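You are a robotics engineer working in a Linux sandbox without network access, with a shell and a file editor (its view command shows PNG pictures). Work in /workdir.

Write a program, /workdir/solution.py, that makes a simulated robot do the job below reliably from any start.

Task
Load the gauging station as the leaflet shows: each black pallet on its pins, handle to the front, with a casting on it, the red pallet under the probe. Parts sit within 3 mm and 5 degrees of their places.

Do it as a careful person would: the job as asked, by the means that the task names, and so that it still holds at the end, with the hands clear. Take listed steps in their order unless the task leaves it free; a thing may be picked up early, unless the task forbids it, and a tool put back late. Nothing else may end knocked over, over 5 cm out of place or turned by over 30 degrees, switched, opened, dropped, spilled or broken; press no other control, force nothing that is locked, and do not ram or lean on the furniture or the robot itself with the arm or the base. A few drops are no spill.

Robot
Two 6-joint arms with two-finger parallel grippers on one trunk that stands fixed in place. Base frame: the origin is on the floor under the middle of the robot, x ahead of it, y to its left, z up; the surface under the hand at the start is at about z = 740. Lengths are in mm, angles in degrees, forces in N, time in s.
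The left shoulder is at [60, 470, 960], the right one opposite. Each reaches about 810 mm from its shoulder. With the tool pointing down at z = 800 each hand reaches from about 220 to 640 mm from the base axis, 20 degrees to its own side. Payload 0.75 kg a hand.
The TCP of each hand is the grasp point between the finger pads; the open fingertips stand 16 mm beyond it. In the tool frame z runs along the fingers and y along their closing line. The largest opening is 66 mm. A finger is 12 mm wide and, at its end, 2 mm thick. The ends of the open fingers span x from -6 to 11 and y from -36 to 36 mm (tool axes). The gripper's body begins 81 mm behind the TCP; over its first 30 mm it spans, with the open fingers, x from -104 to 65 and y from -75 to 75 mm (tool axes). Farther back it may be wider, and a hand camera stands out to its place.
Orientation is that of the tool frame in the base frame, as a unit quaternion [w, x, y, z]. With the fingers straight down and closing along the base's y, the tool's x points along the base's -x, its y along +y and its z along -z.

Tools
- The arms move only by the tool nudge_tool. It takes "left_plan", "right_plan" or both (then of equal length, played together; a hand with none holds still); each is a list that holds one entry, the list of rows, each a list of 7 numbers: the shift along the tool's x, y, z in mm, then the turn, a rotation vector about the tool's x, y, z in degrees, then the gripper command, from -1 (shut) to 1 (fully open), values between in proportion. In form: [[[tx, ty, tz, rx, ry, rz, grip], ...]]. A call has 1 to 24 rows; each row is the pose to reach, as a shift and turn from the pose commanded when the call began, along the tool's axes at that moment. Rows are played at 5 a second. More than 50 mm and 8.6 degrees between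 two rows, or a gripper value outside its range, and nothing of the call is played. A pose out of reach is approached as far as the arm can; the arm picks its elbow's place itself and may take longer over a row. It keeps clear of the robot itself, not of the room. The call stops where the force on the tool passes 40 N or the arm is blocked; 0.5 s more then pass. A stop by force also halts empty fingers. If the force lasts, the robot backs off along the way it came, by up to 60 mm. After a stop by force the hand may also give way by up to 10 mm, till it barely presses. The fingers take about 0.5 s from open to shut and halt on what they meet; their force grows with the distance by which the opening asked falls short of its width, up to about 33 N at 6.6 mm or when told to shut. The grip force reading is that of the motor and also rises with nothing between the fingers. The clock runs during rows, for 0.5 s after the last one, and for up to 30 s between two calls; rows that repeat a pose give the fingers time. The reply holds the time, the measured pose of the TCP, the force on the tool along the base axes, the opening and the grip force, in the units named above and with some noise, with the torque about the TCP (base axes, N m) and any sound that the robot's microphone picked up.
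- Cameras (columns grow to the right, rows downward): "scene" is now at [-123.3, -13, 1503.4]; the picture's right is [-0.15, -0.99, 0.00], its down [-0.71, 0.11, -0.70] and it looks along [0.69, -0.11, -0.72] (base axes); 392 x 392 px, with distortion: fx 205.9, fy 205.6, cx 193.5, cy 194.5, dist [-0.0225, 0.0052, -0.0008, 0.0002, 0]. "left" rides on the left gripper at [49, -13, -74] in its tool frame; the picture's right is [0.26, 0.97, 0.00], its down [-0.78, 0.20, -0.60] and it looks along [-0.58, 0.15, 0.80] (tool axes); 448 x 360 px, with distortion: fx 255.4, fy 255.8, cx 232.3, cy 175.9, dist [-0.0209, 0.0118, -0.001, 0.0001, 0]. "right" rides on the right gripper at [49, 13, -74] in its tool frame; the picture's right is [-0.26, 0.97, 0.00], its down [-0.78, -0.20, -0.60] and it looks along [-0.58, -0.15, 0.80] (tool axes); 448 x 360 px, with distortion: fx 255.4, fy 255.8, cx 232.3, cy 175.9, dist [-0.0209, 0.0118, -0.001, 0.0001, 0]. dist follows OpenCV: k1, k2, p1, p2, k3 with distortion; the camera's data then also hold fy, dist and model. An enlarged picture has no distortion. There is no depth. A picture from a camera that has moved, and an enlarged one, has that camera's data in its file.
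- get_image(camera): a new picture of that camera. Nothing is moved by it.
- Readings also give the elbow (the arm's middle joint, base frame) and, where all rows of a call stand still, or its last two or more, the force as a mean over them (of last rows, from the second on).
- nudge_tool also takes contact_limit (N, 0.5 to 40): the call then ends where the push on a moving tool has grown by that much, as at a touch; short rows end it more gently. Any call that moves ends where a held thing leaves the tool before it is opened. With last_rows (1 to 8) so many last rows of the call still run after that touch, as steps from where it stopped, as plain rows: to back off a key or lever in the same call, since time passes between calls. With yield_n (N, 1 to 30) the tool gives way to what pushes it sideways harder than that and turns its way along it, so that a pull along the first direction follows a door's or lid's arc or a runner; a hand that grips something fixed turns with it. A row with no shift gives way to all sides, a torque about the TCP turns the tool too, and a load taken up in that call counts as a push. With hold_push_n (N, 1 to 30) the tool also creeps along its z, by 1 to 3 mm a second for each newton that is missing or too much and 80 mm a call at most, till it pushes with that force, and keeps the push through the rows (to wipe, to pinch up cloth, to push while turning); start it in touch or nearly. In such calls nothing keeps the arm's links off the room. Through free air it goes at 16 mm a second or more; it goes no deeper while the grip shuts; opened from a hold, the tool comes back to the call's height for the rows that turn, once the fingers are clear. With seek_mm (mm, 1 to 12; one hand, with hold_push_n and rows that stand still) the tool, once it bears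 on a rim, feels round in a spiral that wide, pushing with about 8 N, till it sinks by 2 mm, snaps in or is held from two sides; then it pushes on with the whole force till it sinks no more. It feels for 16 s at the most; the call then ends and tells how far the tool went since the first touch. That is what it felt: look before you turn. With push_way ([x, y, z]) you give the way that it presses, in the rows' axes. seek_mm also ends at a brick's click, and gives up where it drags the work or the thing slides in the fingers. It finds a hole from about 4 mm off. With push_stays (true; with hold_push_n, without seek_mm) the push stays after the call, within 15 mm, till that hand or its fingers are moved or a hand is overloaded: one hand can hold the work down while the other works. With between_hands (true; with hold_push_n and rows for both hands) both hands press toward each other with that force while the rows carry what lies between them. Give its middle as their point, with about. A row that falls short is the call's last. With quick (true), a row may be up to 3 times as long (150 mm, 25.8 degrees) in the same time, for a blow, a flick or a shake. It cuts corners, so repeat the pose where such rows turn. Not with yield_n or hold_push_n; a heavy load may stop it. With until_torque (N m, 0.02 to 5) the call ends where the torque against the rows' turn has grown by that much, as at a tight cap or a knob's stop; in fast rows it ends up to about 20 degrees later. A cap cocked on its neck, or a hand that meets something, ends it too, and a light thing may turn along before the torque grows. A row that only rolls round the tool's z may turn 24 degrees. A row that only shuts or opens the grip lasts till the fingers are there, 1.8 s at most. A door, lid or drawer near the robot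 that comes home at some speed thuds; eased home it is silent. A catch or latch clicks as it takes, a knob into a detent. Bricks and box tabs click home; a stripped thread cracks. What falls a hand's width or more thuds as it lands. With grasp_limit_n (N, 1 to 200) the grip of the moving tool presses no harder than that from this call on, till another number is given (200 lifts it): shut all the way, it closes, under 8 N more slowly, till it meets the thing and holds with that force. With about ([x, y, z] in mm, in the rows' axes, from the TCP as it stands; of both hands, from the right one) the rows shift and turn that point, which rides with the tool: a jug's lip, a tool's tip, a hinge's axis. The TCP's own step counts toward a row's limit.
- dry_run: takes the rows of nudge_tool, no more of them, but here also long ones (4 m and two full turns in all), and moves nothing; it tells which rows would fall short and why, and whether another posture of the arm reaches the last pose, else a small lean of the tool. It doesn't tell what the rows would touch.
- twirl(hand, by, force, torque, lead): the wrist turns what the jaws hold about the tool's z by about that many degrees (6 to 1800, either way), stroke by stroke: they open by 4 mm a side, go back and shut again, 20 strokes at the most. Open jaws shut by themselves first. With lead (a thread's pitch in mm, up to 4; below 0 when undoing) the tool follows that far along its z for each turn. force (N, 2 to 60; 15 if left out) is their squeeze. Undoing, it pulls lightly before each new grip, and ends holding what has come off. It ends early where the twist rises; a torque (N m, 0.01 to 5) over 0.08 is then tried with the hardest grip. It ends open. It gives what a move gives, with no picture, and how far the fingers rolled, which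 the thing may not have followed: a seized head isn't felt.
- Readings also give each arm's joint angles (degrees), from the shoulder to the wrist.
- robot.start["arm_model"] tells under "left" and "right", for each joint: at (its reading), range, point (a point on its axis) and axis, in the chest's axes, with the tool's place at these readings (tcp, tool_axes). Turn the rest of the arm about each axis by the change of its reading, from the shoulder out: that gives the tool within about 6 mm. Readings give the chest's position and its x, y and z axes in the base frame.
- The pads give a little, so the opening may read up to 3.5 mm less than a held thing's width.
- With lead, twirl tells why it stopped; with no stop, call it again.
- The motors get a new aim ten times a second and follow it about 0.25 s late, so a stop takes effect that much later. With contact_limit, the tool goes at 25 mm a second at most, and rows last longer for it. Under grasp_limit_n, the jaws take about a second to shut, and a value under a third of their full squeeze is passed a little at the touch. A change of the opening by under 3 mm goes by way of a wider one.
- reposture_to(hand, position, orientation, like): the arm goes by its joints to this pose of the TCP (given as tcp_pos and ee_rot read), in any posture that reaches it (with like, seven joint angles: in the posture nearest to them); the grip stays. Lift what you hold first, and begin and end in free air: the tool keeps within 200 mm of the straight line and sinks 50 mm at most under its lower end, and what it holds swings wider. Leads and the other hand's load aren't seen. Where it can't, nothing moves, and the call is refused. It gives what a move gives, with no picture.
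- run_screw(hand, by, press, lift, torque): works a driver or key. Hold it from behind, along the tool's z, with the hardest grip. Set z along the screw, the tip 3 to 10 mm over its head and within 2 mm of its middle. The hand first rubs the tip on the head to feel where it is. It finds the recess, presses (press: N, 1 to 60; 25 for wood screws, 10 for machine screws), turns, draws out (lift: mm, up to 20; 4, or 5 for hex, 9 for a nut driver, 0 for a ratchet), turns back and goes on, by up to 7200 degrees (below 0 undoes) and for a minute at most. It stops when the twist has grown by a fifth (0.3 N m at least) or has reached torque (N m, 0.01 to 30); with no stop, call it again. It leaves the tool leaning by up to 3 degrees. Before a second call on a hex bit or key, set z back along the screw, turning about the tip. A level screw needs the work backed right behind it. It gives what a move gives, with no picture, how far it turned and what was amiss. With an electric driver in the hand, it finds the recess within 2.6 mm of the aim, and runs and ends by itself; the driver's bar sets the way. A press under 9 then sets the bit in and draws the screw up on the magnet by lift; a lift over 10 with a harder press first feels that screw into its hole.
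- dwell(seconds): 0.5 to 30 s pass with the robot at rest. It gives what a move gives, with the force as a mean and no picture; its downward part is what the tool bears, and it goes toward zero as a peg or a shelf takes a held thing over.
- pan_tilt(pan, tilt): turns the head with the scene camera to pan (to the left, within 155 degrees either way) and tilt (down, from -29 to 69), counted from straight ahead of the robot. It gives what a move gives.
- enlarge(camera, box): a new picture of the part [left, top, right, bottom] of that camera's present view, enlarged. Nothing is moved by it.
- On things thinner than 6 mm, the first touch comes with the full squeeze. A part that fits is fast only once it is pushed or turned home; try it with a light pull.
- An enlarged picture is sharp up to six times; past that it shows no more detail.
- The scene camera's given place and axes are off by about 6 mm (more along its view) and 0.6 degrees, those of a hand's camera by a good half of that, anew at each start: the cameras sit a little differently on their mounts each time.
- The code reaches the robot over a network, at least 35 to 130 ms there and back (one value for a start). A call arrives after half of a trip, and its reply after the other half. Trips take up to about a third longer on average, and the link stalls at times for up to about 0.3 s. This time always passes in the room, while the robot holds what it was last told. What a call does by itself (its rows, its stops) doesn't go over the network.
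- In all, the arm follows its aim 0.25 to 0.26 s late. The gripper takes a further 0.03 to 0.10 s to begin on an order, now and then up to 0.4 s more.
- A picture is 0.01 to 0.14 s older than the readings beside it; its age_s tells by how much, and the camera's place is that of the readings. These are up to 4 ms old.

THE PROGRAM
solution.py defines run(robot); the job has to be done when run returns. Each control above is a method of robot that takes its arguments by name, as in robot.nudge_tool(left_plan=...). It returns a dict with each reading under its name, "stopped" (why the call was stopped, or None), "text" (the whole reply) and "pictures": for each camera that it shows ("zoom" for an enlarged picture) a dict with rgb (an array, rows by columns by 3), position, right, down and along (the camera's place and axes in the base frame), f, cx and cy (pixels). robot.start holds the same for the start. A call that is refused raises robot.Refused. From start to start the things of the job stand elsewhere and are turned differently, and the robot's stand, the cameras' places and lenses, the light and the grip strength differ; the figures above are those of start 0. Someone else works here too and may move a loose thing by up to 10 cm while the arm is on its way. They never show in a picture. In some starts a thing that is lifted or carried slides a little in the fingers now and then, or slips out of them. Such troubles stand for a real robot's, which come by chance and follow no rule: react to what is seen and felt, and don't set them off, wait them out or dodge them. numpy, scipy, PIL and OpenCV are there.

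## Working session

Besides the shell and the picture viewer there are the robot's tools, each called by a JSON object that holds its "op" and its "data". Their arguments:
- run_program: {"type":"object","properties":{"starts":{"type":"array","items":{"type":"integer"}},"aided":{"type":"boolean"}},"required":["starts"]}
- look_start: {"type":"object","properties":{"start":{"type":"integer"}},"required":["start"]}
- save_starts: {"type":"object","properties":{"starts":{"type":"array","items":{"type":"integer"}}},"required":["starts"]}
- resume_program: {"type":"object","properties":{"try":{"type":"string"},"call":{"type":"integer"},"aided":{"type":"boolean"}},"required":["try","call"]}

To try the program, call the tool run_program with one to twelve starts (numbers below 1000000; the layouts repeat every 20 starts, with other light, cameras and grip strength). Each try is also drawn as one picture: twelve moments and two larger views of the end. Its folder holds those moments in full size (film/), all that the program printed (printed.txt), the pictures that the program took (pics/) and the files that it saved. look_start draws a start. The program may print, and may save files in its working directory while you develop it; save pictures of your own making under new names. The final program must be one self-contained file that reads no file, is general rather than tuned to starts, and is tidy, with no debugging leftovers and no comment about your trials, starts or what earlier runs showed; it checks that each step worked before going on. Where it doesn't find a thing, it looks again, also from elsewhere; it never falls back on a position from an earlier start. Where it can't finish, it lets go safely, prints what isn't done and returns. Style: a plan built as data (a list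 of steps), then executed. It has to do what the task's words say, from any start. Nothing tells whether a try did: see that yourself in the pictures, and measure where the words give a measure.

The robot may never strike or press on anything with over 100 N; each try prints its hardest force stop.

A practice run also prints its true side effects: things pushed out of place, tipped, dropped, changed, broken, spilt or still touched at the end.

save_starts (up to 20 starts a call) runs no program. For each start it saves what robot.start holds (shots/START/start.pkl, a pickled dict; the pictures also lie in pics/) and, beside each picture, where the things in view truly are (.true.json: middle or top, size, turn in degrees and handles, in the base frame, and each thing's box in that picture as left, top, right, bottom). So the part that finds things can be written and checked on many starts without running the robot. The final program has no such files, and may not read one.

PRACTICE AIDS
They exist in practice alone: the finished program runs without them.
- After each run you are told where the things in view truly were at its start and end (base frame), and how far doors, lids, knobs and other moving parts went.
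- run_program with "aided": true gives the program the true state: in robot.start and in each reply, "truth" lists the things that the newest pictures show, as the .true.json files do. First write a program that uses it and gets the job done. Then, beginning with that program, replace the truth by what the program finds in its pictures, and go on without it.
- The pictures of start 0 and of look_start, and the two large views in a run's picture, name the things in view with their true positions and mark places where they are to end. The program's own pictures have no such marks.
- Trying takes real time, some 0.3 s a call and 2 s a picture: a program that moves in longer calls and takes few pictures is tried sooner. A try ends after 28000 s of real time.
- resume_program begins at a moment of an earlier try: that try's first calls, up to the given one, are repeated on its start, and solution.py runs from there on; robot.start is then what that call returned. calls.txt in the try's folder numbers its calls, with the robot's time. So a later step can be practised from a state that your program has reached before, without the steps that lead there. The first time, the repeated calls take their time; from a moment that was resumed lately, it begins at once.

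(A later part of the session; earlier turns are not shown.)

```bash
cd /workdir; cat src/a_base.py src/b_shapes.py
```

```text
import functools
import itertools
from dataclasses import dataclass

import cv2
import numpy as np
from scipy.spatial import ConvexHull
from scipy.spatial.transform import Rotation

# ---------------------------------------------------------------- poses (4 x 4, mm and degrees)

inv = np.linalg.inv
norm = np.linalg.norm


def turn(vector):
    """The rotation matrix of a rotation vector."""
    return cv2.Rodrigues(np.radians(np.asarray(vector, float)))[0]


def rotvec(matrix):
    return np.degrees(Rotation.from_matrix(matrix[:3, :3]).as_rotvec())


def frame(position=(0, 0, 0), axes=None):
    pose = np.eye(4)
    pose[:3, 3] = position
    if axes is not None:
        pose[:3, :3] = axes
    return pose


def level(x, y, z, yaw=0.0):
    return frame((x, y, z), turn((0, 0, yaw)))


def shifted(pose, x=0.0, y=0.0, z=0.0):
    return frame((x, y, z)) @ pose


def apply(pose, points):
    return np.asarray(points, float) @ pose[:3, :3].T + pose[:3, 3]


def yaw_of(pose):
    return np.degrees(np.arctan2(pose[1, 0] - pose[0, 1], pose[0, 0] + pose[1, 1]))


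def tilt_of(pose):
    return np.degrees(np.arccos(np.clip(pose[2, 2], -1, 1)))


def wrap(angle, period=360.0):
    return (angle + period / 2) % period - period / 2


def blend(first, second, share):
    axes = turn(share * rotvec(second[:3, :3] @ first[:3, :3].T)) @ first[:3, :3]
    return frame(first[:3, 3] + share * (second[:3, 3] - first[:3, 3]), axes)


def gap(first, second):
    """The distance and the angle between two poses."""
    return norm(first[:3, 3] - second[:3, 3]), norm(rotvec(first[:3, :3].T @ second[:3, :3]))


# ---------------------------------------------------------------- shapes of the things

# How the colour changes from the inside of an outline to its outside.
DARK = np.array([0.25, 0.5, 0.25])
BRIGHT = -DARK
RED = np.array([-0.6, 0.5, 0.1])
BLUE = np.array([0.5, 0.2, -0.7])
# From where an outline is one: only where its side wall faces the camera, or only where not.
NEAR, ALWAYS, FAR = 1, 0, -1


def edge_rows(points, outward, colour, seen, along=None):
    """Edge samples, a row each: place, tangent, outward normal, colour step, NEAR/ALWAYS/FAR."""
    count = len(points)
    along = np.cross([0, 0, 1.0], outward) if along is None else along
    columns = [np.broadcast_to(c, (count, 3)) for c in (points, along, outward, colour)]
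    return np.column_stack(columns + [np.full(count, seen)])


def arc(x, y, z, radius, colour, seen=ALWAYS, count=10, start=0.0, span=360.0):
    angles = np.radians(start + span * (np.arange(count) + 0.5) / count)
    outward = np.column_stack([np.cos(angles), np.sin(angles), np.zeros(count)])
    return edge_rows([x, y, z] + radius * outward, outward, colour, seen)


def line(first, second, outward, colour, seen=ALWAYS, spacing=6.0):
    first, way = np.array(first, float), np.subtract(second, first)
    count = max(1, round(norm(way) / spacing))
    points = first + np.outer((np.arange(count) + 0.5) / count, way)
    return edge_rows(points, np.array(outward, float), colour, seen, way / norm(way))


def outline(x0, x1, y0, y1, z, radius, colour, seen=ALWAYS, spacing=6.0):
    """A level rectangle with rounded corners."""
    a, b, c, d = x0 + radius, x1 - radius, y0 + radius, y1 - radius
    rows = [line((a, y0, z), (b, y0, z), (0, -1, 0), colour, seen, spacing),
            line((a, y1, z), (b, y1, z), (0, 1, 0), colour, seen, spacing),
            line((x0, c, z), (x0, d, z), (-1, 0, 0), colour, seen, spacing),
            line((x1, c, z), (x1, d, z), (1, 0, 0), colour, seen, spacing)]
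    if radius > 4:
        for quarter, (x, y) in enumerate([(b, d), (a, d), (a, c), (b, c)]):
            rows.append(arc(x, y, z, radius, colour, seen, 2, 90 * quarter, 90))
    return np.vstack(rows)


def moved_edges(rows, pose):
    axes = pose[:3, :3].T
    return np.column_stack([apply(pose, rows[:, :3]), rows[:, 3:6] @ axes, rows[:, 6:9] @ axes, rows[:, 9:]])


def corners(x, y):
    return itertools.product((-x, x), (-y, y))


def box(x0, x1, y0, y1, z0, z1):
    return np.array(list(itertools.product((x0, x1), (y0, y1), (z0, z1))), float)


def drum(x, y, radius, z0, z1, sides=12):
    angles = 2 * np.pi * np.arange(sides) / sides
    return np.array([(x + radius * np.cos(a), y + radius * np.sin(a), z) for a in angles for z in (z0, z1)])


class Shape:
    """A rigid thing: the edges that show in a picture, and the convex solids that it fills."""

    def __init__(self, edges=(), solids=()):
        self.edges = np.vstack(edges) if len(edges) else np.zeros((0, 13))
        self.hulls = [ConvexHull(solid) for solid in solids]
        planes = [np.unique(hull.equations.round(4), axis=0) for hull in self.hulls]
        self.planes = np.vstack(planes)
        self.firsts = np.cumsum([0] + [len(part) for part in planes[:-1]])
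        vertices = np.vstack(solids)
        self.low, self.high = vertices.min(axis=0), vertices.max(axis=0)

    def skin(self):
        """Points spread over its surface."""
        points = []
        for hull in self.hulls:
            for triangle in hull.points[hull.simplices]:
                count = 1 + int(norm(triangle - np.roll(triangle, 1, axis=0), axis=1).max() / 8)
                shares = [(a, b, count - a - b) for a in range(count + 1) for b in range(count + 1 - a)]
                points.append(np.array(shares) @ triangle / count)
        points = np.vstack([hull.points for hull in self.hulls] + points)
        return points[np.unique((points / 11).round(), axis=0, return_index=True)[1]]

    def heights(self, points):
        return points @ self.planes[:, :3].T + self.planes[:, 3]

    def hides(self, eye, points, margin):
        """Which points it hides from the eye when grown by margin; all in its own frame."""
        if not len(points):
            return np.zeros(0, bool)
        start, end = self.heights(points) - margin, self.heights(eye) - margin
        inward = start > end
        crossing = start / np.where(inward, start - end, np.minimum(start - end, -1e-9))
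        enter = np.maximum.reduceat(np.where(inward, crossing, 0), self.firsts, axis=1)
        leave = np.minimum.reduceat(np.where(inward, 1, crossing), self.firsts, axis=1)
        return (np.maximum(enter, 0) < np.minimum(leave, 1)).any(axis=1)

    def distance(self, points, limit):
        """How near the points, given in its own frame, come to it; limit at the most."""
        near = points[((points > self.low - limit) & (points < self.high + limit)).all(axis=1)]
        if not len(near):
            return limit
        return min(limit, np.maximum.reduceat(self.heights(near), self.firsts, axis=1).min())


PIN_SPACING, PIN_HEIGHT = 28.0, 7.0  # a pin from the middle of its nest, and over its plate
STORE_TOP, GAUGE_TOP, GAUGE_Y = 62.0, 20.0, -245.0
BOSS_TOP, SPIGOT_TOP = 20.0, 34.0
NESTS = [level(0, y, STORE_TOP) for y in (100, 0, -100)] + [level(0, GAUGE_Y, GAUGE_TOP, 90)]


def pallet_shape(red):
    """Origin under the middle of the body; the handle points along -x."""
    body = RED if red else DARK
    edges = [outline(-50, 50, -40, 40, 15.8, 8, body, FAR), outline(-50, 50, -40, 40, 0.2, 8, DARK, NEAR),
             outline(-50, 50, -40, 40, 15.6, 8, BRIGHT, NEAR, spacing=12)]
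    edges += [arc(x, 0, 16, 6.8, -RED if red else DARK, count=14) for x in (-PIN_SPACING, PIN_SPACING)]
    edges += [arc(x, y, 16.3, 2.6, -RED if red else BRIGHT, count=6) for x, y in corners(41, 31)]
    edges += [arc(x, 0, 30.3, 2.8, DARK, count=6) for x in (-60, -85)]
    handle = outline(-97.5, -40.5, -14.5, 14.5, 29.5, 2, BRIGHT, NEAR)
    foot = outline(-98, -40, -15, 15, 6.3, 2, DARK, NEAR)
    back = outline(-97.7, -40.3, -14.7, 14.7, 29.7, 2, DARK, FAR)
    edges += [handle, foot[foot[:, 0] < -55], back[back[:, 0] < -72]]
    if red:
        edges += [arc(0, 0, 37.8, 19.8, -RED, FAR, count=24), arc(0, 0, 38, 19.6, BRIGHT, NEAR, count=24),
                  arc(0, 0, 38, 9.0, DARK, count=12)]
        top = drum(0, 0, 20, BOSS_TOP, 38)
    else:
        edges += [arc(0, 0, SPIGOT_TOP - 0.5, 7.2, BRIGHT, count=14),
                  arc(0, 0, BOSS_TOP - 0.2, 17.3, BRIGHT, NEAR, count=20)]
        top = drum(0, 0, 8, BOSS_TOP, SPIGOT_TOP)
    plate = np.vstack([drum(x, y, 8, 0, 16) for x, y in corners(42, 32)])
    return Shape(edges, [plate, box(-98, -40, -15, 15, 6, 30), drum(0, 0, 17.5, 16, BOSS_TOP), top])


def station_shape():
    """Origin on the table under the middle nest of the store; the nests lie along y."""
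    nest = [arc(x, y, 0.2, 2.7, DARK, count=8) for x, y in corners(45, 27)]
    nest += [arc(x, 0, 4.5, 6, BRIGHT, NEAR, count=12) for x in (-PIN_SPACING, PIN_SPACING)]
    nest += [outline(-53.7, 53.7, -35.7, 35.7, -0.3, 2, BRIGHT, spacing=12)]
    edges = [moved_edges(np.vstack(nest), place) for place in NESTS]
    edges += [arc(x, y, 13.5, 4.2, DARK, count=8) for x in (-70, 70) for y in (-300, 140)]
    edges += [outline(-80, 80, -320, 164, 11.6, 2, RED * [1, 1, -1], FAR, spacing=25)]
    solids = [box(-80, 80, -320, 164, 0, 12), box(-78, 78, GAUGE_Y - 13, GAUGE_Y + 13, 138, 165)]
    solids += [apply(place, box(-54, 54, -36, 36, -7, 0)) for place in NESTS]
    solids += [box(x - 10, x + 10, -155, 155, 12, 56) for x in (-44, 44)]
    solids += [drum(x, GAUGE_Y, radius, 12, top, 8) for x in (-64, 64) for radius, top in ((11, 140), (15, 19))]
    solids += [drum(0, GAUGE_Y, radius, low, top, 6) for radius, low, top in ((3, 90, 120), (9, 112, 140), (13, 165, 188))]
    return Shape(edges, solids)


def casting_shape():
    """Origin under the middle of the bore; a lug points along x."""
    edges = [arc(0, 0, 20, 25, BRIGHT, count=36), arc(0, 0, 20, 19.5, DARK, count=30),
             arc(0, 0, 12, 13.5, BRIGHT, count=20), arc(0, 0, 12, 8.8, DARK, count=16)]
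    wall = [apply(level(0, 0, 0, yaw), box(19.8, 24.5, -5, 5, 0, 20)) for yaw in range(0, 360, 24)]
    return Shape(edges, wall + [drum(0, 0, 25, 0, 3)])


def tray_shape():
    edges = [outline(-50, 50, -150, 150, 13.5, 10, BLUE, FAR, 12), outline(-50, 50, -150, 150, 0.5, 10, BLUE, NEAR, 12)]
    rims = [box(-50, 50, y - 1, y + 1, 0, 14) for y in (-149, 149)] + [box(x - 1, x + 1, -150, 150, 0, 14) for x in (-49, 49)]
    return Shape(edges, rims + [box(-50, 50, -150, 150, 0, 4)])


def leaflet_shape():
    """Origin under the middle of its front edge; it leans back along x."""
    edges = [line((0, -210, 1), (0, 210, 1), (-1, 0, 0), BRIGHT, spacing=12),
             line((144, -210, 265), (144, 210, 265), (0, 0, 1), BRIGHT, spacing=24)]
    edges += [line((0, y, 1), (144, y, 265), (0, y / 210, 0), BRIGHT, spacing=12) for y in (-210, 210)]
    return Shape(edges, [[(x, y, z) for x, z in ((0, 0), (144, 265), (193, 0)) for y in (-210, 210)]])


@functools.lru_cache(maxsize=None)
def fingers_shape(width):
    """Both fingers with their carriages, in the tool's frame."""
    tip = [(-2, 0, 15.4), (7.4, 0, 15.4), (-2, 2.1, 15.4), (7.4, 2.1, 15.4)]
    blade = np.array(tip + [(-24.6, 5.9, -51), (-22, 27.5, -45), (19.8, 5.3, -45), (19.8, 27.5, -45)])
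    edges, solids = [], []
    for side in (-1, 1):
        def place(points):
            return (np.array(points) + [0, width / 2, 0]) * [1, side, 1]
        solids += [place(blade), place(box(-24, 25, 5, 28, -72, -45))]
        edges += [line(*place([tip[0], (-14, 3.1, -20)]), (-1, 0, 0), DARK, spacing=3),
                  line(*place([(-1, 0, 15.4), (6.4, 0, 15.4)]), (0, 0, 1), DARK, spacing=1),
                  line(*place([tip[3], (13.7, 14.9, -15)]), (1, side / 2, 0), DARK, spacing=3)]
    return Shape(edges, solids)


SHAPES = {"black": pallet_shape(False), "red": pallet_shape(True), "casting": casting_shape(),
          "station": station_shape(), "tray": tray_shape(), "leaflet": leaflet_shape()}
GRIPPER = Shape(solids=[box(-24, 24, -75, 75, -100, -72), box(-34, 24, -24, 24, -132, -72), box(24, 65, -24, 24, -92, -69),
                        [(x, y, z) for x, z in ((-97, -98), (-110, -122), (-68, -140), (-34, -110)) for y in (-23, 23)],
                        drum(0, 0, 38, -228, -130, 8)])
PLATFORM = Shape(solids=[box(-300, 176, -700, 700, 600, 832)] + [drum(60, y, 75, 832, 1020, 8) for y in (-470, 470)])
```

```bash
cd /workdir; cat src/c_vision.py src/d_arm.py
```

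```text
# ---------------------------------------------------------------- fitting shapes to pictures

class View:
    """A picture with its camera."""

    def __init__(self, picture):
        self.rgb = np.ascontiguousarray(picture["rgb"], np.float32)
        self.size = np.array(self.rgb.shape[1::-1])
        self.f = np.array([picture["f"], picture.get("fy", picture["f"])], float)
        self.centre = np.array([picture["cx"], picture["cy"]], float)
        self.dist = np.array(picture.get("dist", np.zeros(5)), float)
        axes = np.column_stack([picture[key] for key in ("right", "down", "along")])
        self.pose = frame(picture["position"], Rotation.from_matrix(axes).as_matrix())
        self.blurs = {}

    def matrix(self):
        return np.array([[self.f[0], 0, self.centre[0]], [0, self.f[1], self.centre[1]], [0, 0, 1]])

    def pixels(self, points):
        """Where points, given in the camera's frame, show."""
        xy = points[..., :2] / np.maximum(points[..., 2:], 1.0)
        if self.dist.any():
            k1, k2, p1, p2, k3 = self.dist
            x, y = xy[..., 0], xy[..., 1]
            r = np.minimum(x * x + y * y, 4.0)
            gain = 1 + r * (k1 + r * (k2 + r * k3))
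            xy = np.stack([x * gain + 2 * p1 * x * y + p2 * (r + 2 * x * x),
                           y * gain + p1 * (r + 2 * y * y) + 2 * p2 * x * y], axis=-1)
        return xy * self.f + self.centre

    def shows(self, pixels, border=3):
        return ((pixels > border) & (pixels < self.size - 1 - border)).all(axis=-1)

    def colours(self, pixels, blur):
        if blur not in self.blurs:
            self.blurs[blur] = cv2.GaussianBlur(self.rgb, (0, 0), blur)
        pixels = pixels.astype(np.float32)
        return cv2.remap(self.blurs[blur], pixels[..., 0], pixels[..., 1], cv2.INTER_LINEAR,
                         borderMode=cv2.BORDER_REPLICATE)


def mosaic(pictures, f, low, high):
    """Pictures from one place as one view, later ones on top; it spans the slopes from low to high."""
    width, height = (f * (high - low)).astype(int)
    whole = View(dict(pictures[0], rgb=np.zeros((height, width, 3)), f=f, fy=f, cx=-f * low[0], cy=-f * low[1],
                      dist=np.zeros(5)))
    for view in map(View, pictures):
        pixels, _ = cv2.initUndistortRectifyMap(view.matrix(), view.dist, None, whole.matrix(), (width, height), cv2.CV_32FC2)
        inside = cv2.inRange(pixels, (0, 0), tuple(view.size - 1.0))
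        cv2.copyTo(cv2.remap(view.rgb, pixels, None, cv2.INTER_CUBIC, borderMode=cv2.BORDER_REPLICATE), inside, whole.rgb)
    return whole


def visible_edges(shape, pose, screens):
    """The edges of a shape that the camera can see; screens are (shape, pose, margin), all in its frame."""
    edges = shape.edges
    eye = inv(pose)[:3, 3]
    sight = eye - edges[:, :3]
    sight /= norm(sight, axis=1, keepdims=True)
    facing = (sight * edges[:, 6:9]).sum(axis=1)
    keep = np.select([edges[:, 12] == NEAR, edges[:, 12] == FAR], [facing > 0.12, facing < 0.02], True)
    edges = edges[keep & (np.abs(sight[:, 2]) > 0.1)]
    edges = edges[~shape.hides(eye, edges[:, :3], -0.8)]
    for other, other_pose, margin in screens:
        back = inv(other_pose)
        edges = edges[~other.hides(back[:3, 3], apply(back @ pose, edges[:, :3]), margin)]
    return edges


def edge_image(view, edges, pose):
    """The edges that fall in the picture, with their pixels and their outward normals there."""
    points = apply(pose, edges[:, :3])
    pixels = view.pixels(points)
    keep = view.shows(pixels) & (points[:, 2] > 20)
    edges, points, pixels = edges[keep], points[keep], pixels[keep]
    along, outward = (view.pixels(points + 0.2 * edges[:, k:k + 3] @ pose[:3, :3].T) - pixels for k in (3, 6))
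    normals = along[:, ::-1] * [1, -1] / (norm(along, axis=1, keepdims=True) + 1e-9)
    return edges, pixels, normals * np.sign((normals * outward).sum(axis=1, keepdims=True))


def edge_strength(before, after, colour):
    """The colour step between two pixels, as far as it is the expected one, against their brightness."""
    return ((after - before) * colour).sum(axis=-1) / ((after + before).mean(axis=-1) / 2 + 40)


def search(view, shape, guesses, screens, reach, blur=2.0):
    """Slide each guess over the picture by up to reach pixels; the best (score, pose) first."""
    steps = np.arange(-int(reach / blur), int(reach / blur) + 1) * blur
    shifts = np.stack(np.meshgrid(steps, steps), axis=-1).reshape(-1, 2)
    shifts = shifts[norm(shifts, axis=1) <= reach]
    results = []
    for guess in guesses:
        edges, pixels, normals = edge_image(view, visible_edges(shape, guess, screens), guess)
        if len(edges) < 12:
            continue
        every = slice(None, None, 1 + len(edges) // 200)
        edges, spots, half = edges[every], pixels[every] + shifts[:, None], normals[every] * blur
        strength = edge_strength(view.colours(spots - half, blur), view.colours(spots + half, blur), edges[:, 9:12])
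        scores = np.tanh(strength / 0.12).mean(axis=1)
        middle = pixels.mean(axis=0) - view.centre
        old, new = (np.append(p / view.f, 1) for p in (middle, middle + shifts[scores.argmax()]))
        axis = np.cross(old, new) / (norm(old) * norm(new))
        results.append((scores.max(), frame(axes=turn(np.degrees(axis))) @ guess))
    return sorted(results, key=lambda result: -result[0])


def nearest_steps(view, edges, pixels, normals, reach):
    """How far along each normal the fitting colour step lies, and how strong it is."""
    pitch = max(0.5, reach / 8)
    steps = pitch * np.arange(-int(reach / pitch) - 2, int(reach / pitch) + 3)
    spots = pixels[:, None] + steps[:, None] * normals[:, None]
    side = (normals[:, ::-1] * [1, -1])[:, None]
    profile = sum(view.colours(spots + k * side, 0.8 if reach < 6 else 1.4) for k in (-1, 0, 1)) / 3
    rise = ((profile[:, 2:] - profile[:, :-2]) * edges[:, None, 9:12]).sum(axis=2)
    rise /= 2 * pitch * (profile.mean(axis=(1, 2))[:, None] + 40)
    middle, steps = rise[:, 1:-1], steps[2:-2]
    peak = (middle >= rise[:, :-2]) & (middle > rise[:, 2:]) & (middle > 0)
    best = (np.sqrt(np.abs(middle)) * peak * np.exp(-0.7 * (steps / reach) ** 2)).argmax(axis=1)
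    rows = np.arange(len(best))
    before, top, after = (rise[rows, best + k] for k in (0, 1, 2))
    fine = 0.5 * (before - after) / np.minimum(before - 2 * top + after, -1e-9)
    return steps[best] + pitch * np.clip(fine, -0.5, 0.5), top * peak[rows, best]


@dataclass
class Fit:
    pose: np.ndarray
    share: float = 0.0  # of the edges that should show, those that do
    count: int = 0
    spread: np.ndarray = None  # covariance of shift and turn, in the thing's own axes


def fit(views, shape, pose, screens=(), prior=None, slack=(30, 30, 30, 20, 20, 20), reaches=(8, 5, 3, 2, 2)):
    """Fit a shape's pose in the camera's frame to pictures from one place.

    It is drawn toward prior, the less the greater the slack of each shift and turn in its own axes."""
    prior = pose if prior is None else prior
    pull = np.diag(1 / np.square(np.array(slack, float)))
    result = Fit(pose)
    for reach in reaches:
        visible = visible_edges(shape, pose, screens)
        rows, misses, weights = [], [], []
        for view in views:
            edges, pixels, normals = edge_image(view, visible, pose)
            if not len(edges):
                continue
            miss, strength = nearest_steps(view, edges, pixels, normals, reach)
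            points = apply(pose, edges[:, :3])
            push = normals * view.f / points[:, 2:]
            push = np.column_stack([push, -(push * points[:, :2]).sum(axis=1) / points[:, 2]]) @ pose[:3, :3]
            rows.append(np.hstack([push, np.radians(np.cross(edges[:, :3], push))]))
            misses.append(miss)
            weights.append(np.clip((strength - 0.005) / 0.03, 0, 1))
        if sum(map(len, rows)) < 12:
            return Fit(pose)
        rows, misses, weights = np.vstack(rows), np.concatenate(misses), np.concatenate(weights)
        to_prior = inv(pose) @ prior
        to_prior = np.concatenate([to_prior[:3, 3], rotvec(to_prior)])
        step = np.zeros(6)
        for width in reach * np.array([1.0, 0.6, 0.4, 0.35]):
            trust = weights / (1 + ((misses - rows @ step) / width) ** 2) ** 2 / max(0.7, reach / 4) ** 2
            normal = rows.T @ (rows * trust[:, None]) + pull
            step = np.linalg.solve(normal, rows.T @ (trust * misses) + pull @ to_prior)
        pose = pose @ frame(step[:3], turn(step[3:]))
        found = (weights > 0.1) & (np.abs(misses - rows @ step) < 1.3)
        result = Fit(pose, found.mean(), int(found.sum()), inv(normal))
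    return result


# ---------------------------------------------------------------- the arms

UPPER_ARM, FOREARM, WRIST_TO_TCP = np.array([59.55, 0, 300]), 300.0, 199.7
# Waist, shoulder, elbow and three wrist joints; clear of their ends and of the stretched elbow and wrist.
JOINT_RANGE = np.array([(-150, 150), (-95, 64), (32, 165), (-120, 120), (14, 120), (-167, 167)])
# Friction: how far each joint rests from its command after rising, and after falling.
JOINT_LAG = np.array([(-0.13, 0.2, -0.4, -0.15, -0.15, -0.15), (0.13, 2.6, 0.7, 0.15, 0.15, 0.15)])
LAG_DOUBT = np.kron([[1, 0.4], [0.4, 1]], np.diag([0.04, 0.4, 0.2, 0.1, 0.1, 0.1]) ** 2)
FULL_OPENING = 66.0


def tool(yaw, tilt=0.0):
    """Tool axes with the fingers down, leaning by tilt toward the heading yaw."""
    return turn((0, 0, yaw)) @ turn((0, -tilt, 0)) @ np.diag([-1.0, 1, -1])


def quaternion(pose):
    return np.roll(Rotation.from_matrix(pose[:3, :3]).as_quat(), 1).tolist()


class Trouble(Exception):
    """A step didn't work out."""


class Arm:
    """An arm with its gripper. Its poses are those that its motors read."""

    def __init__(self, robot, name):
        self.robot, self.name = robot, name
        self.side = 1 if name == "left" else -1
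        self.shoulder = np.array([60.0, 470.0 * self.side, 960.0])
        self.lag, self.doubt = JOINT_LAG.copy(), LAG_DOUBT.copy()
        self.opening = FULL_OPENING
        self.read(robot.start)
        self.aim = self.pose

    def read(self, reply):
        axes = Rotation.from_quat(np.roll(reply[self.name + "_ee_rot"], -1)).as_matrix()
        self.pose = frame(reply[self.name + "_tcp_pos"], axes)
        self.width = reply[self.name + "_width"]

    def joints(self, pose):
        """The joint angles that give a pose; the elbow is stretched where it is too far."""
        wrist = pose[:3, 3] - WRIST_TO_TCP * pose[:3, 2] - self.shoulder
        upper, offset = norm(UPPER_ARM), np.arctan2(UPPER_ARM[0], UPPER_ARM[2])
        bend = np.arccos(np.clip((wrist @ wrist - upper ** 2 - FOREARM ** 2) / (2 * upper * FOREARM), -1, 1))
        lean = np.arctan2(norm(wrist[:2]), wrist[2]) - np.arctan2(FOREARM * np.sin(bend), upper + FOREARM * np.cos(bend))
        waist, shoulder, elbow = np.degrees([np.arctan2(wrist[1], wrist[0]), lean - offset, bend + offset])
        rest = (turn((0, 0, waist)) @ turn((0, shoulder + elbow, 0))).T @ pose[:3, :3]
        return np.array([waist, shoulder, elbow, *np.degrees([
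            np.arctan2(rest[1, 2], rest[0, 2]), np.arccos(np.clip(rest[2, 2], -1, 1)), np.arctan2(rest[2, 1], -rest[2, 0])])])

    def links(self, joints):
        """The elbow's place, the wrist's place and the tool's pose at these joint angles."""
        axes = turn((0, 0, joints[0])) @ turn((0, joints[1], 0))
        elbow = self.shoulder + axes @ UPPER_ARM
        axes = axes @ turn((0, joints[2], 0))
        wrist = elbow + FOREARM * axes[:, 2]
        axes = axes @ turn((0, 0, joints[3])) @ turn((0, joints[4], 0)) @ turn((0, 0, joints[5]))
        return elbow, wrist, frame(wrist + WRIST_TO_TCP * axes[:, 2], axes)

    def pose_at(self, joints):
        return self.links(joints)[2]

    def leeway(self, pose):
        """How many degrees the nearest joint has left at a pose."""
        joints = self.joints(pose)
        return min((joints - JOINT_RANGE[:, 0]).min(), (JOINT_RANGE[:, 1] - joints).min())

    def play(self, aims, **options):
        """Command these poses, a row each or more; false if the robot stopped on the way."""
        rows = []
        for last, aim in zip([self.aim] + aims, aims):
            distance, angle = gap(last, aim)
            count = 1 + int(max(distance / 46, angle / 7.6))
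            rows += [blend(last, aim, (k + 1) / count) for k in range(count)]
        grip = float(np.clip(2 * self.opening / FULL_OPENING - 1, -1, 1))
        while rows:
            count = len(list(itertools.takewhile(lambda row: gap(self.aim, row)[1] < 120, rows[:24])))
            steps = [inv(self.aim) @ row for row in rows[:count]]
            plan = [[*step[:3, 3].tolist(), *rotvec(step).tolist(), grip] for step in steps]
            reply = self.robot.nudge_tool(**{self.name + "_plan": [plan]}, **options)
            self.read(reply)
            if reply["stopped"] or "as far as the arm can" in reply["text"]:
                print(f"The {self.name} arm was stopped: {reply['stopped'] or 'out of reach'}")
                self.aim = self.pose
                return False
            self.aim, rows = rows[count - 1], rows[count:]
        return True

    def load_share(self, joints):
        """The shoulder's lag grows with the reach."""
        reach = norm(self.pose_at(joints)[:2, 3] - self.shoulder[:2])
        return np.array([1, (reach + 80) / 680, 1, 1, 1, 1])

    def follow(self, path, free=True, **options):
        """Lead the tool along a path, each joint commanded ahead by its friction.

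        At the end the commands ease off, so that the joints don't creep. In free air the friction is learnt."""
        start = at = self.joints(self.pose)
        command, way, aims = self.joints(self.aim), np.zeros(6), []
        for pose in path:
            step = self.joints(pose) - at
            step[np.abs(step) < 0.04] = 0
            at, way = at + step, np.where(step != 0, np.sign(step), way)
            lag = self.lag * self.load_share(at)
            command = np.where(step != 0, at - np.where(way > 0, lag[0], lag[1]), command)
            aims.append(self.pose_at(command))
        eased = np.where(way != 0, at - lag.mean(axis=0), command)
        done = self.play(aims + [aims[-1]] * 3 + [self.pose_at(eased)], **options)
        self.doubt += LAG_DOUBT * min(1, 0.005 + np.abs(at - start).max() / 100)
        if done and free:
            self.learn(command, way)
        return done

    def learn(self, command, way):
        """A Kalman step: where the joints have come to rest tells their lag."""
        joints = self.joints(self.pose)
        nudged = [inv(self.pose) @ self.pose_at(joints + step) for step in np.eye(6)]
        slack = inv(np.transpose([[*pose[:3, 3], *rotvec(pose)] for pose in nudged])) * 0.35
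        picks = np.hstack([np.diag((way * side > 0) * self.load_share(joints)) for side in (1, -1)])
        noise = slack @ slack.T + np.diag(np.where(way != 0, 0.04 ** 2, 100))
        gain = self.doubt @ picks.T @ inv(picks @ self.doubt @ picks.T + noise)
        self.lag += (gain @ (joints - command - picks @ self.lag.ravel())).reshape(2, 6)
        self.doubt -= gain @ picks @ self.doubt

    def go(self, pose, pace=25.0, **options):
        """Straight to a pose, at about pace mm a row and slower toward the ends."""
        distance, angle = gap(self.pose, pose)
        count = 1 + int(1.5 * max(distance / pace, angle / 5))
        shares = (1 - np.cos(np.pi * np.arange(1, count + 1) / count)) / 2
        return self.follow([blend(self.pose, pose, share) for share in shares], **options)

    def grip(self, opening, **options):
        self.opening = opening
        self.play([self.aim] * 3, **options)

    def reposture(self, pose):
        """Go to a nearby pose in free air, which also makes the commanded pose known exactly."""
        joints = self.joints(pose) * [-self.side, 1, 1, -self.side, 1, -self.side]
        self.read(self.robot.reposture_to(hand=self.name, position=pose[:3, 3].tolist(), orientation=quaternion(pose),
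                                          like=np.insert(joints, 2, 0).tolist()))
        self.aim = pose
```

```bash
cd /workdir; cat src/e_survey.py src/f_hand.py src/g_plan.py; cat dbg.py build.sh
```

```text
# ---------------------------------------------------------------- finding the things

TABLE_Z, TRAY_FLOOR = 740.0, 4.0
AREA = box(190, 760, -700, 620, TABLE_Z, TABLE_Z + 60)  # where loose things are looked for
COUNTS = {"station": 1, "leaflet": 1, "tray": 1, "red": 1, "black": 3, "casting": 3}
ON_TABLE = (30, 30, 5, 0.6, 0.6, 20)  # the slack of a fit for what stands on the table


@dataclass(eq=False)
class Thing:
    kind: str
    pose: np.ndarray

    @property
    def shape(self):
        return SHAPES[self.kind]


def screens_of(things, camera):
    """What may stand in the way of a camera at that pose, in its frame."""
    back = inv(camera)
    return [(thing.shape, back @ thing.pose, 2) for thing in things] + [(PLATFORM, back, 4)]


def spots(view, kind, count):
    """The places whose colours, seen from above, are most like such a thing's."""
    pitch, height = 3.0, {"casting": 22, "station": 40}.get(kind, 14)
    xs, ys = (np.arange(AREA[:, k].min(), AREA[:, k].max(), pitch) for k in (0, 1))
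    grid = np.stack(np.broadcast_arrays(xs[:, None], ys, TABLE_Z + height), axis=-1)
    seen = ~PLATFORM.hides(view.pose[:3, 3], grid.reshape(-1, 3), 6).reshape(grid.shape[:2])
    colours = view.colours(view.pixels(apply(inv(view.pose), grid)), 1.0)
    table = np.median(colours[seen], axis=0)
    red, green, blue = np.moveaxis(np.where(seen[..., None], colours / table, 1), -1, 0)
    grey = (red + green + blue) / 3

    def disc(image, outer, inner=0.0):
        radii = norm(np.mgrid[-20:21, -20:21], axis=0) * pitch
        kernel = (inner <= radii) & (radii <= outer)
        return cv2.filter2D(image, -1, kernel / kernel.sum())

    if kind == "casting":
        likeness = 2 * disc(red, 25, 20) - disc(red, 18, 14) - disc(red, 35, 29)
    elif kind == "black":
        likeness = disc(np.clip(0.75 - np.maximum(red, blue), 0, 0.3), 42) - disc(np.clip(0.75 - grey, 0, 0.3), 60, 54) / 2
    else:
        likeness = disc({"red": red - green, "tray": blue - red}[kind], 45)
        if kind == "tray":
            likeness = cv2.GaussianBlur(likeness, (0, 0), 15)
    peaks = np.argwhere(likeness == cv2.dilate(likeness, np.ones((13, 13))))
    peaks = sorted(map(tuple, peaks), key=lambda peak: -likeness[peak])[:count]
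    return [grid[peak][:2] for peak in peaks]


def guesses_for(view, kind, found):
    """Groups of poses that such a thing may have, and how far (mm) from them it may be."""
    if kind == "station":
        return [[level(x, y, TABLE_Z, yaw) for yaw in range(-12, 13, 3)] for x in (440, 520, 600) for y in (-120, 0, 120)], 75
    if kind == "leaflet":
        station = found[0].pose
        return [[station @ level(x, y, 0, yaw) for yaw in range(-24, 25, 3)] for x in (120, 180) for y in (-120, -20, 80)], 65
    if kind == "tray":
        return [[level(x, y + along, TABLE_Z, yaw) for yaw in range(-40, 41, 5) for along in (-50, 0, 50)]
                for x, y in spots(view, kind, 2)], 40
    if kind == "casting":
        return [[level(x, y, TABLE_Z + TRAY_FLOOR)] for x, y in spots(view, kind, 10)], 12
    return [[level(x, y, TABLE_Z, yaw) for yaw in range(0, 360, 10)] for x, y in spots(view, kind, 2 * COUNTS[kind] + 1)], 25


def find(view, kind, found, count):
    """Up to count things of a kind in the scene camera's view, besides those already found."""
    back, shape, screens = inv(view.pose), SHAPES[kind], screens_of(found, view.pose)
    groups, reach = guesses_for(view, kind, found)
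    fits = []
    for group in groups:
        reach_px = reach * view.f[0] / (back @ group[0])[2, 3]
        for _, pose in search(view, shape, [back @ guess for guess in group], screens, reach_px, 1.5 + reach / 50)[:2]:
            prior = back @ stood(view.pose @ pose, view.pose[:3, 3], group[0][2, 3])
            fits.append(fit([view], shape, prior, screens, slack=ON_TABLE, reaches=(5, 3, 2, 2)))
    things = []
    for best in sorted(fits, key=lambda result: -result.share * min(result.count, 60)):
        pose = stood(view.pose @ best.pose, view.pose[:3, 3], groups[0][0][2, 3])
        rivals = [thing for thing in found + things if thing.kind == kind or {thing.kind, kind} <= {"black", "red", "casting"}]
        if len(things) < count and all(gap(pose, rival.pose)[0] > 45 for rival in rivals):
            things.append(Thing(kind, pose)); things[-1].fit = best
    return things


def stood(pose, eye, height):
    """The level pose at that height which looks from the eye like the given one."""
    place = eye + (pose[:3, 3] - eye) * (height - eye[2]) / (pose[2, 3] - eye[2])
    return level(*place, yaw_of(pose))

# ---------------------------------------------------------------- the hands

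FINGERTIP = np.array([2.7, 0, 15.4])  # the middle of the fingers' ends, in the tool's frame
GOOD_SHARE = {"station": 0.7, "leaflet": 0.75, "tray": 0.45, "red": 0.55, "black": 0.55, "casting": 0.5}


class Hand(Arm):
    """An arm with its camera. What the camera sees ties the motors' readings to the room."""

    def __init__(self, robot, name):
        super().__init__(robot, name)
        self.mount = inv(self.pose) @ View(robot.start["pictures"][name]).pose  # the camera, in the tool's frame
        self.shift, self.twist = np.zeros(3), np.eye(3)
        self.load, self.hold = None, None  # what it carries, and that thing's pose in the tool's frame

    @property
    def place(self):
        """The tool's pose in the room."""
        return frame(self.pose[:3, 3] + self.shift, self.twist @ self.pose[:3, :3])

    @place.setter
    def place(self, place):
        self.shift, self.twist = place[:3, 3] - self.pose[:3, 3], place[:3, :3] @ self.pose[:3, :3].T

    def reading(self, place):
        """What the motors read with the tool at a place."""
        return frame(place[:3, 3] - self.shift, self.twist.T @ place[:3, :3])

    def move(self, place, pace=12.0, **options):
        return self.go(self.reading(place), pace, **options)

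    @property
    def camera(self):
        return self.place @ self.mount

    def look(self):
        return View(self.robot.get_image(camera=self.name)["pictures"][self.name])

    def fingers(self):
        """Its fingers as a screen before its camera."""
        return fingers_shape(round(self.width)), inv(self.mount), 1.0

    def calibrate(self):
        """Find how the camera sits on its mount, from the outline of the open fingers."""
        view, shape, nominal = self.look(), fingers_shape(round(self.width)), inv(self.mount)
        view.rgb = np.repeat(np.clip(view.rgb.max(axis=2, keepdims=True), 40, 95), 3, axis=2)
        fits = [fit([view], shape, nominal @ frame(offset), prior=nominal, slack=(5, 5, 5, 0.2, 0.2, 0.2),
                    reaches=(14, 10, 6, 3, 2)) for offset in itertools.product((-4, 4), repeat=3)]
        best = max(fits, key=lambda result: result.share)
        if best.share > 0.8:
            self.mount = inv(best.pose)
        return best.share > 0.8

    def seek(self, view, thing, others, reach, slack=(30, 30, 30, 8, 8, 8)):
        """Fit a thing within reach pixels of where it should show."""
        expected = inv(self.camera) @ thing.pose
        screens = screens_of(others, self.camera) + [self.fingers()]
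        starts = [expected]
        if reach > 8:
            guesses = [frame(expected[:3, 3] * scale, expected[:3, :3] @ turn((0, 0, yaw)))
                       for scale in (0.92, 1, 1.08) for yaw in ((0,) if thing.kind == "casting" else (-5, 0, 5))]
            starts += [pose for _, pose in search(view, thing.shape, guesses, screens, reach, 2.5)[:3]]
        return max((fit([view], thing.shape, start, screens, slack=slack) for start in starts),
                   key=lambda result: result.share * min(result.count, 60))

    def sight(self, thing, others, reach=60):
        """Tell the hand's place from a picture of a thing that stands still."""
        view = self.look()
        seen = self.seek(view, thing, others, reach)
        debug(f'{self.name} sight {thing.kind}', view, [(thing.shape, seen.pose, screens_of(others, self.camera) + [self.fingers()])], seen)
        if seen.share < GOOD_SHARE[thing.kind] or seen.count < 30:
            raise Trouble(f"the {self.name} hand doesn't see the {thing.kind}")
        self.place = thing.pose @ inv(self.mount @ seen.pose)

# ---------------------------------------------------------------- room to move

def clearance(hand, place, things, width=FULL_OPENING, load=None, limit=40.0):
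    """How near the hand, its forearm and a load (shape, hold) come to the things, the table and the platform."""
    elbow, wrist, _ = hand.links(hand.joints(place))
    body = apply(place, GRIPPER.skin)
    parts = [body, apply(place, fingers_shape(round(width)).skin)] + ([apply(place @ load[1], load[0].skin)] if load else [])
    points, forearm = np.vstack(parts), np.linspace(elbow, wrist, 12)
    nearest = min(limit, body[:, 2].min() - TABLE_Z, PLATFORM.distance(points, limit + 10) - 10)
    for thing in things:
        back = inv(thing.pose)
        if thing.shape.distance(apply(back, place[None, :3, 3]), 600) < 600:
            nearest = min(thing.shape.distance(apply(back, points), nearest),
                          thing.shape.distance(apply(back, forearm), nearest + 35) - 35) if nearest > 0 else nearest
    return nearest


def raised(hand, place, height):
    """A place above another, drawn in toward the shoulder as far as the arm's reach asks."""
    place = shifted(place, z=height)
    inward = hand.shoulder[:2] - (place[:2, 3] - WRIST_TO_TCP * place[:2, 2])
    for _ in range(40):
        if hand.joints(place)[2] > JOINT_RANGE[2, 0] + 4:
            break
        place = shifted(place, *(5 * inward / norm(inward)))
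    return place


def backed(place, distance):
    return place @ frame((0, 0, -distance))


# ---------------------------------------------------------------- choosing grips

def fingertips_at(x, z, yaw, tilt):
    """The tool's pose with its fingers' lowest corner at the height z."""
    axes = tool(yaw, tilt) if abs(tilt) < 90 else None
    return frame(np.array([x, 0, z + 4.7 * abs(np.sin(np.radians(tilt)))]) - axes @ FINGERTIP, axes)


# Pallets are held by the handle's neck, close to their middle of weight, where they hardly droop.
NECK_GRIPS = [fingertips_at(-46, 18, yaw, tilt if yaw == 0 else -tilt) for yaw in (0, 180) for tilt in range(-45, 51, 5)]


def fitness(hand, grip, pose, things, width):
    """From 0 to 1, how much room a hand has to take or leave a thing at a pose with this grip."""
    place = pose @ grip
    places = [place, backed(place, 70), shifted(place, z=35)]
    joint_room = min(hand.leeway(each) for each in places) / 15
    if joint_room <= 0:
        return 0.0
    room = min((clearance(hand, each, things, width, limit=30) - 8) / 22 for each in places)
    return max(0.0, min(1.0, joint_room, room))

# ---- development only
import os, pickle
np.set_printoptions(precision=2,suppress=True,linewidth=200)
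_N=[0]
def _draw(view,items,k=1.5):
    im=cv2.resize(np.clip(view.rgb[...,::-1],0,255).astype(np.uint8),None,fx=k,fy=k,interpolation=cv2.INTER_CUBIC)
    for it in items:
        shape,pose=it[:2]; screens=it[2] if len(it)>2 else ()
        e,px,n=edge_image(view,visible_edges(shape,pose,screens),pose)
        if not len(e): continue
        m,s=nearest_steps(view,e,px,n,2)
        for u,nn,mm,ss in zip(px,n,m,s):
            t=np.array([nn[1],-nn[0]])*1.2
            cv2.line(im,tuple((((u-t+.5)*k-.5)*16).round().astype(int)),tuple((((u+t+.5)*k-.5)*16).round().astype(int)),(0,255,0) if ss>0.008 and abs(mm)<1.3 else (255,0,255),1,cv2.LINE_AA,4)
    return im
def debug(name,view,items,*fits):
    _N[0]+=1
    im=_draw(view,items); txt=f'{_N[0]} {name} '+' '.join(f'{f.share:.2f}/{f.count}' for f in fits)
    cv2.putText(im,txt,(4,16),0,.55,(0,0,0),3); cv2.putText(im,txt,(4,16),0,.55,(0,255,255),1)
    cv2.imwrite(f'd{_N[0]:03d}.jpg',im); note(txt)
_LOG=open('dbg.txt','w')
def note(*a): print(*a,file=_LOG,flush=True)
def six(T): return np.concatenate([T[:3,3],rotvec(T)])
#!/bin/bash
# build.sh [test.py]: solution.py from the parts
cd /workdir
if [ -n "$1" ]; then cat src/[a-y]_*.py dbg.py $1 > solution.py; else cat src/[a-z]_*.py dbg.py > solution.py; fi
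```

View /workdir/start0/pics/000_scene.png

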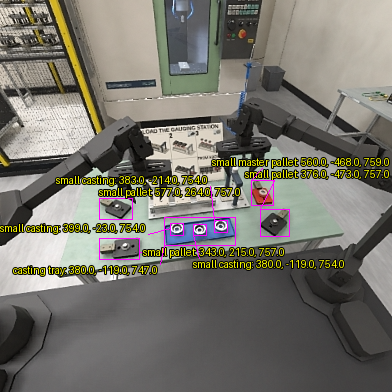

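```bash
cd /workdir; cat t9.py g7.py devv.py g5.py; cat shots/0/pics/000_scene.true.json | head -c 2500; ls runs/019_start0 | head -30; ls view | head -50
```

```text
def tr(robot,P):
    T=robot.get_image(camera='scene')['truth']; T=T['things'] if isinstance(T,dict) else T
    t=min(T,key=lambda t:norm(t['centre'][:2]-P[:2])); return t['centre'],t['yaw'],t['tilt']
def gp(tip,axes): return frame(np.array(tip)-axes@FINGERTIP,axes)
def run(robot):
    L,R=Hand(robot,'left'),Hand(robot,'right')
    for a in (L,R):
        P=frame((350,480*a.side,1100),tool(0)); a.go(P,40); a.reposture(P); m=a.mount; print(a.calibrate(),six(a.mount@inv(m)))
    robot.pan_tilt(pan=0,tilt=50)
    th=Thing('black',level(343,215,740,-91)@level(24,0,0)); a=L
    F=turn((0,0,180))
    tests=[('t30 lock',gp((-55,0,4.5),tool(0,30)),46,8),('t45 lock',gp((-53.7,0,5),tool(0,45)),46,8),('t45 lockhi',gp((-53.7,0,10),tool(0,45)),46,8),
           ('t20 ext',gp((-46,0,19),tool(0,20)),46,0),('t45 ext',gp((-46,0,20.5),tool(0,45)),46,0),('t0 ext',gp((-46,0,17.5),tool(0,0)),46,0),('t-25 ext',gp((-47,0,19.5),tool(0,-25)),46,0),
           ('spig along',gp((0,0,21.5),tool(90,0)),40,0),('spig across',gp((0,0,21.5),tool(0,0)),40,0),('spig45 t25',gp((1.5,1.5,23),tool(45,25)),40,0)]
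    for name,G,op,back in tests:
      try:
        T=th.pose@G; B=th.pose@shifted(G,x=-back); a.grip(66)
        a.move(shifted(B,z=110),30); a.move(shifted(B,z=70)); a.sight(th,[])
        a.move(shifted(B,z=35)); a.sight(th,[],25); a.move(shifted(B,z=20)); a.sight(th,[],8); a.grip(op)
        a.move(shifted(B,z=2),6); a.move(B,6)
        if back: a.move(T,4)
        a.look()
        e=six(inv(th.pose)@a.place@inv(G)); tip=apply(inv(th.pose)@a.place,FINGERTIP)
        a.grip(0); a.grip(0); w=a.width; T=a.place
        a.move(shifted(a.place,z=60),8); r1=tr(robot,th.pose[:3,3]); a.look(); a.move(shifted(a.place,z=60),30); a.move(shifted(a.place,z=-60),30); robot.dwell(seconds=20); r2=tr(robot,th.pose[:3,3])
        print(name,'tip',tip,'rot',e[3:],'w',w,r1[2],r2[2])
        a.move(shifted(T,z=8),8); a.move(T,4); a.grip(op); a.move(shifted(B,z=50)); a.grip(66)
      except Trouble as e: print(name,e)
from g5 import *
import sys
class Rb: start=pickle.load(open('shots/0/start.pkl','rb'))
H=[Hand(Rb,'left'),Hand(Rb,'right')]
tl=list(range(-45,51,5))*2
def rng(ok):
    o=''
    for f,sl in (('u',slice(0,20)),('f',slice(20,40))):
        t=[a for a,b in zip(tl[sl],ok[sl]) if b>0]
        if t: o+=f'{f}{t[0]}..{t[-1]} '
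    return o
for s in range(20):
    th=[Thing(k,p) for k,p in pickle.load(open(f'survey/{s}/found.pkl','rb'))]; st=th[0]
    print(s,'station',st.pose[:2,3].round(),round(yaw_of(st.pose)),'leaf',(inv(st.pose)@th[1].pose)[:2,3].round())
    N={}
    for n in range(4):
        for h in H: N[n,h.name]=np.array([fitness(h,g,st.pose@NESTS[n],th[1:],46)*(clearance(h,st.pose@NESTS[n]@g,[st],46)>12) for g in NECK_GRIPS])
    print('    nests',' | '.join(f'{n}{h[0]} {rng(v)}' for (n,h),v in N.items() if v.any()))
    o=[]
    for t in sorted(th,key=lambda t:-t.pose[1,3]):
        if t.kind in('black','red'):
            F={h.name:np.array([fitness(h,g,t.pose,[x for x in th if x is not t],66) for g in NECK_GRIPS]) for h in H}
            d=[f'{n}{h[0]}:{np.minimum(v,F[h]).max():.1f}' for (n,h),v in N.items() if (n==3)==(t.kind=='red') and np.minimum(v,F[h]).any()]
            o.append(f"{t.kind[0]}{t.pose[:2,3].round().astype(int)}{yaw_of(t.pose):.0f} "+(' '.join(d) if d else 'RELAY '+' '.join(h[0]+rng(v) for h,v in F.items() if v.any())))
    print('    ',' | '.join(o))
import json,glob,pickle,os,time
for f in sorted(glob.glob('/workdir/src/[a-y]_*.py')): exec(compile(open(f).read(),f,'exec'))
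from dev import load,mont
from explib import q2R
np.set_printoptions(precision=2,suppress=True,linewidth=200)
def draw(view,items,k=2):
    im=cv2.resize(np.clip(view.rgb[...,::-1],0,255).astype(np.uint8),None,fx=k,fy=k,interpolation=cv2.INTER_CUBIC)
    for it in items:
        shape,pose=it[:2]; screens=it[2] if len(it)>2 else ()
        e,px,n=edge_image(view,visible_edges(shape,pose,screens),pose)
        if not len(e): continue
        m,s=nearest_steps(view,e,px,n,2)
        for u,nn,mm,ss in zip(px,n,m,s):
            t=np.array([nn[1],-nn[0]])*1.2
            cv2.line(im,tuple((((u-t+.5)*k-.5)*16).round().astype(int)),tuple((((u+t+.5)*k-.5)*16).round().astype(int)),(0,255,0) if ss>0.008 and abs(mm)<1.3 else (255,0,255),1,cv2.LINE_AA,4)
    return im
from devv import *
def sv(s):
    return mosaic([load(f'survey/{s}/pics/{n:03d}') for n in (3,10,4,5,6,7,8,9)],700,np.array([-.85,-.55]),np.array([.85,.3]))
def truth(s): return json.load(open(f'shots/{s}/pics/000_scene.true.json'))
if __name__=='__main__':
    t=time.time(); v=sv(1); print(time.time()-t,v.size)
    f=185.9*3.5; L=level(681,61,740,9)
    for u,z in(((388,80),1005),((681,57),1005),((424,284),740),((687,254),740)):
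        d=v.pose[:3,:3]@[(u[0]+100-685.5)/f,(u[1]+380-685.5)/f,1]; P=v.pose[:3,3]+d*(z-v.pose[2,3])/d[2]; print(apply(inv(L),P))
    print(truth(0).keys())
{"time_s": 0.0, "things": [{"name": "small pallet", "centre": [343.0, 215.0, 757.0], "size": [80.0, 148.0, 34.0], "yaw": 179.0, "tilt": 0, "foot_top_z": [740.0, 774.0], "box": [99, 238, 139, 259]}, {"name": "small casting", "centre": [399.0, -23.0, 754.0], "size": [56.0, 56.0, 20.0], "yaw": -115.0, "tilt": 0, "foot_top_z": [744.0, 764.0], "box": [170, 223, 183, 235]}, {"name": "small pallet", "centre": [577.0, 264.0, 757.0], "size": [80.0, 148.0, 34.0], "yaw": 145.0, "tilt": 0, "foot_top_z": [740.0, 774.0], "box": [99, 198, 132, 219]}, {"name": "small casting", "centre": [380.0, -119.0, 754.0], "size": [56.0, 56.0, 20.0], "yaw": -56.0, "tilt": 0, "foot_top_z": [744.0, 764.0], "box": [193, 224, 206, 235]}, {"name": "small pallet", "centre": [376.0, -473.0, 757.0], "size": [80.0, 148.0, 34.0], "yaw": 34.0, "tilt": 0, "foot_top_z": [740.0, 774.0], "box": [260, 209, 289, 236]}, {"name": "small casting", "centre": [383.0, -214.0, 754.0], "size": [56.0, 56.0, 20.0], "yaw": -39.0, "tilt": 0, "foot_top_z": [744.0, 764.0], "box": [214, 220, 227, 232]}, {"name": "small master pallet", "centre": [560.0, -468.0, 759.0], "size": [80.0, 148.0, 38.0], "yaw": 88.0, "tilt": 0, "foot_top_z": [740.0, 778.0], "box": [251, 180, 273, 205]}, {"name": "casting tray", "centre": [380.0, -119.0, 747.0], "size": [300.0, 100.0, 14.0], "yaw": -90.0, "tilt": 0, "foot_top_z": [740.0, 754.0], "box": [164, 217, 235, 245]}]}calls.txt
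d001.jpg
d002.jpg
d003.jpg
d004.jpg
d005.jpg
d006.jpg
d007.jpg
d008.jpg
d009.jpg
d010.jpg
d011.jpg
d012.jpg
d013.jpg
d014.jpg
d015.jpg
d016.jpg
d017.jpg
d018.jpg
d019.jpg
d020.jpg
d021.jpg
d022.jpg
d023.jpg
d024.jpg
d025.jpg
d026.jpg
d027.jpg
d028.jpg
d029.jpg
m.png
m2.png
scenes0.png
scenes1.png
```

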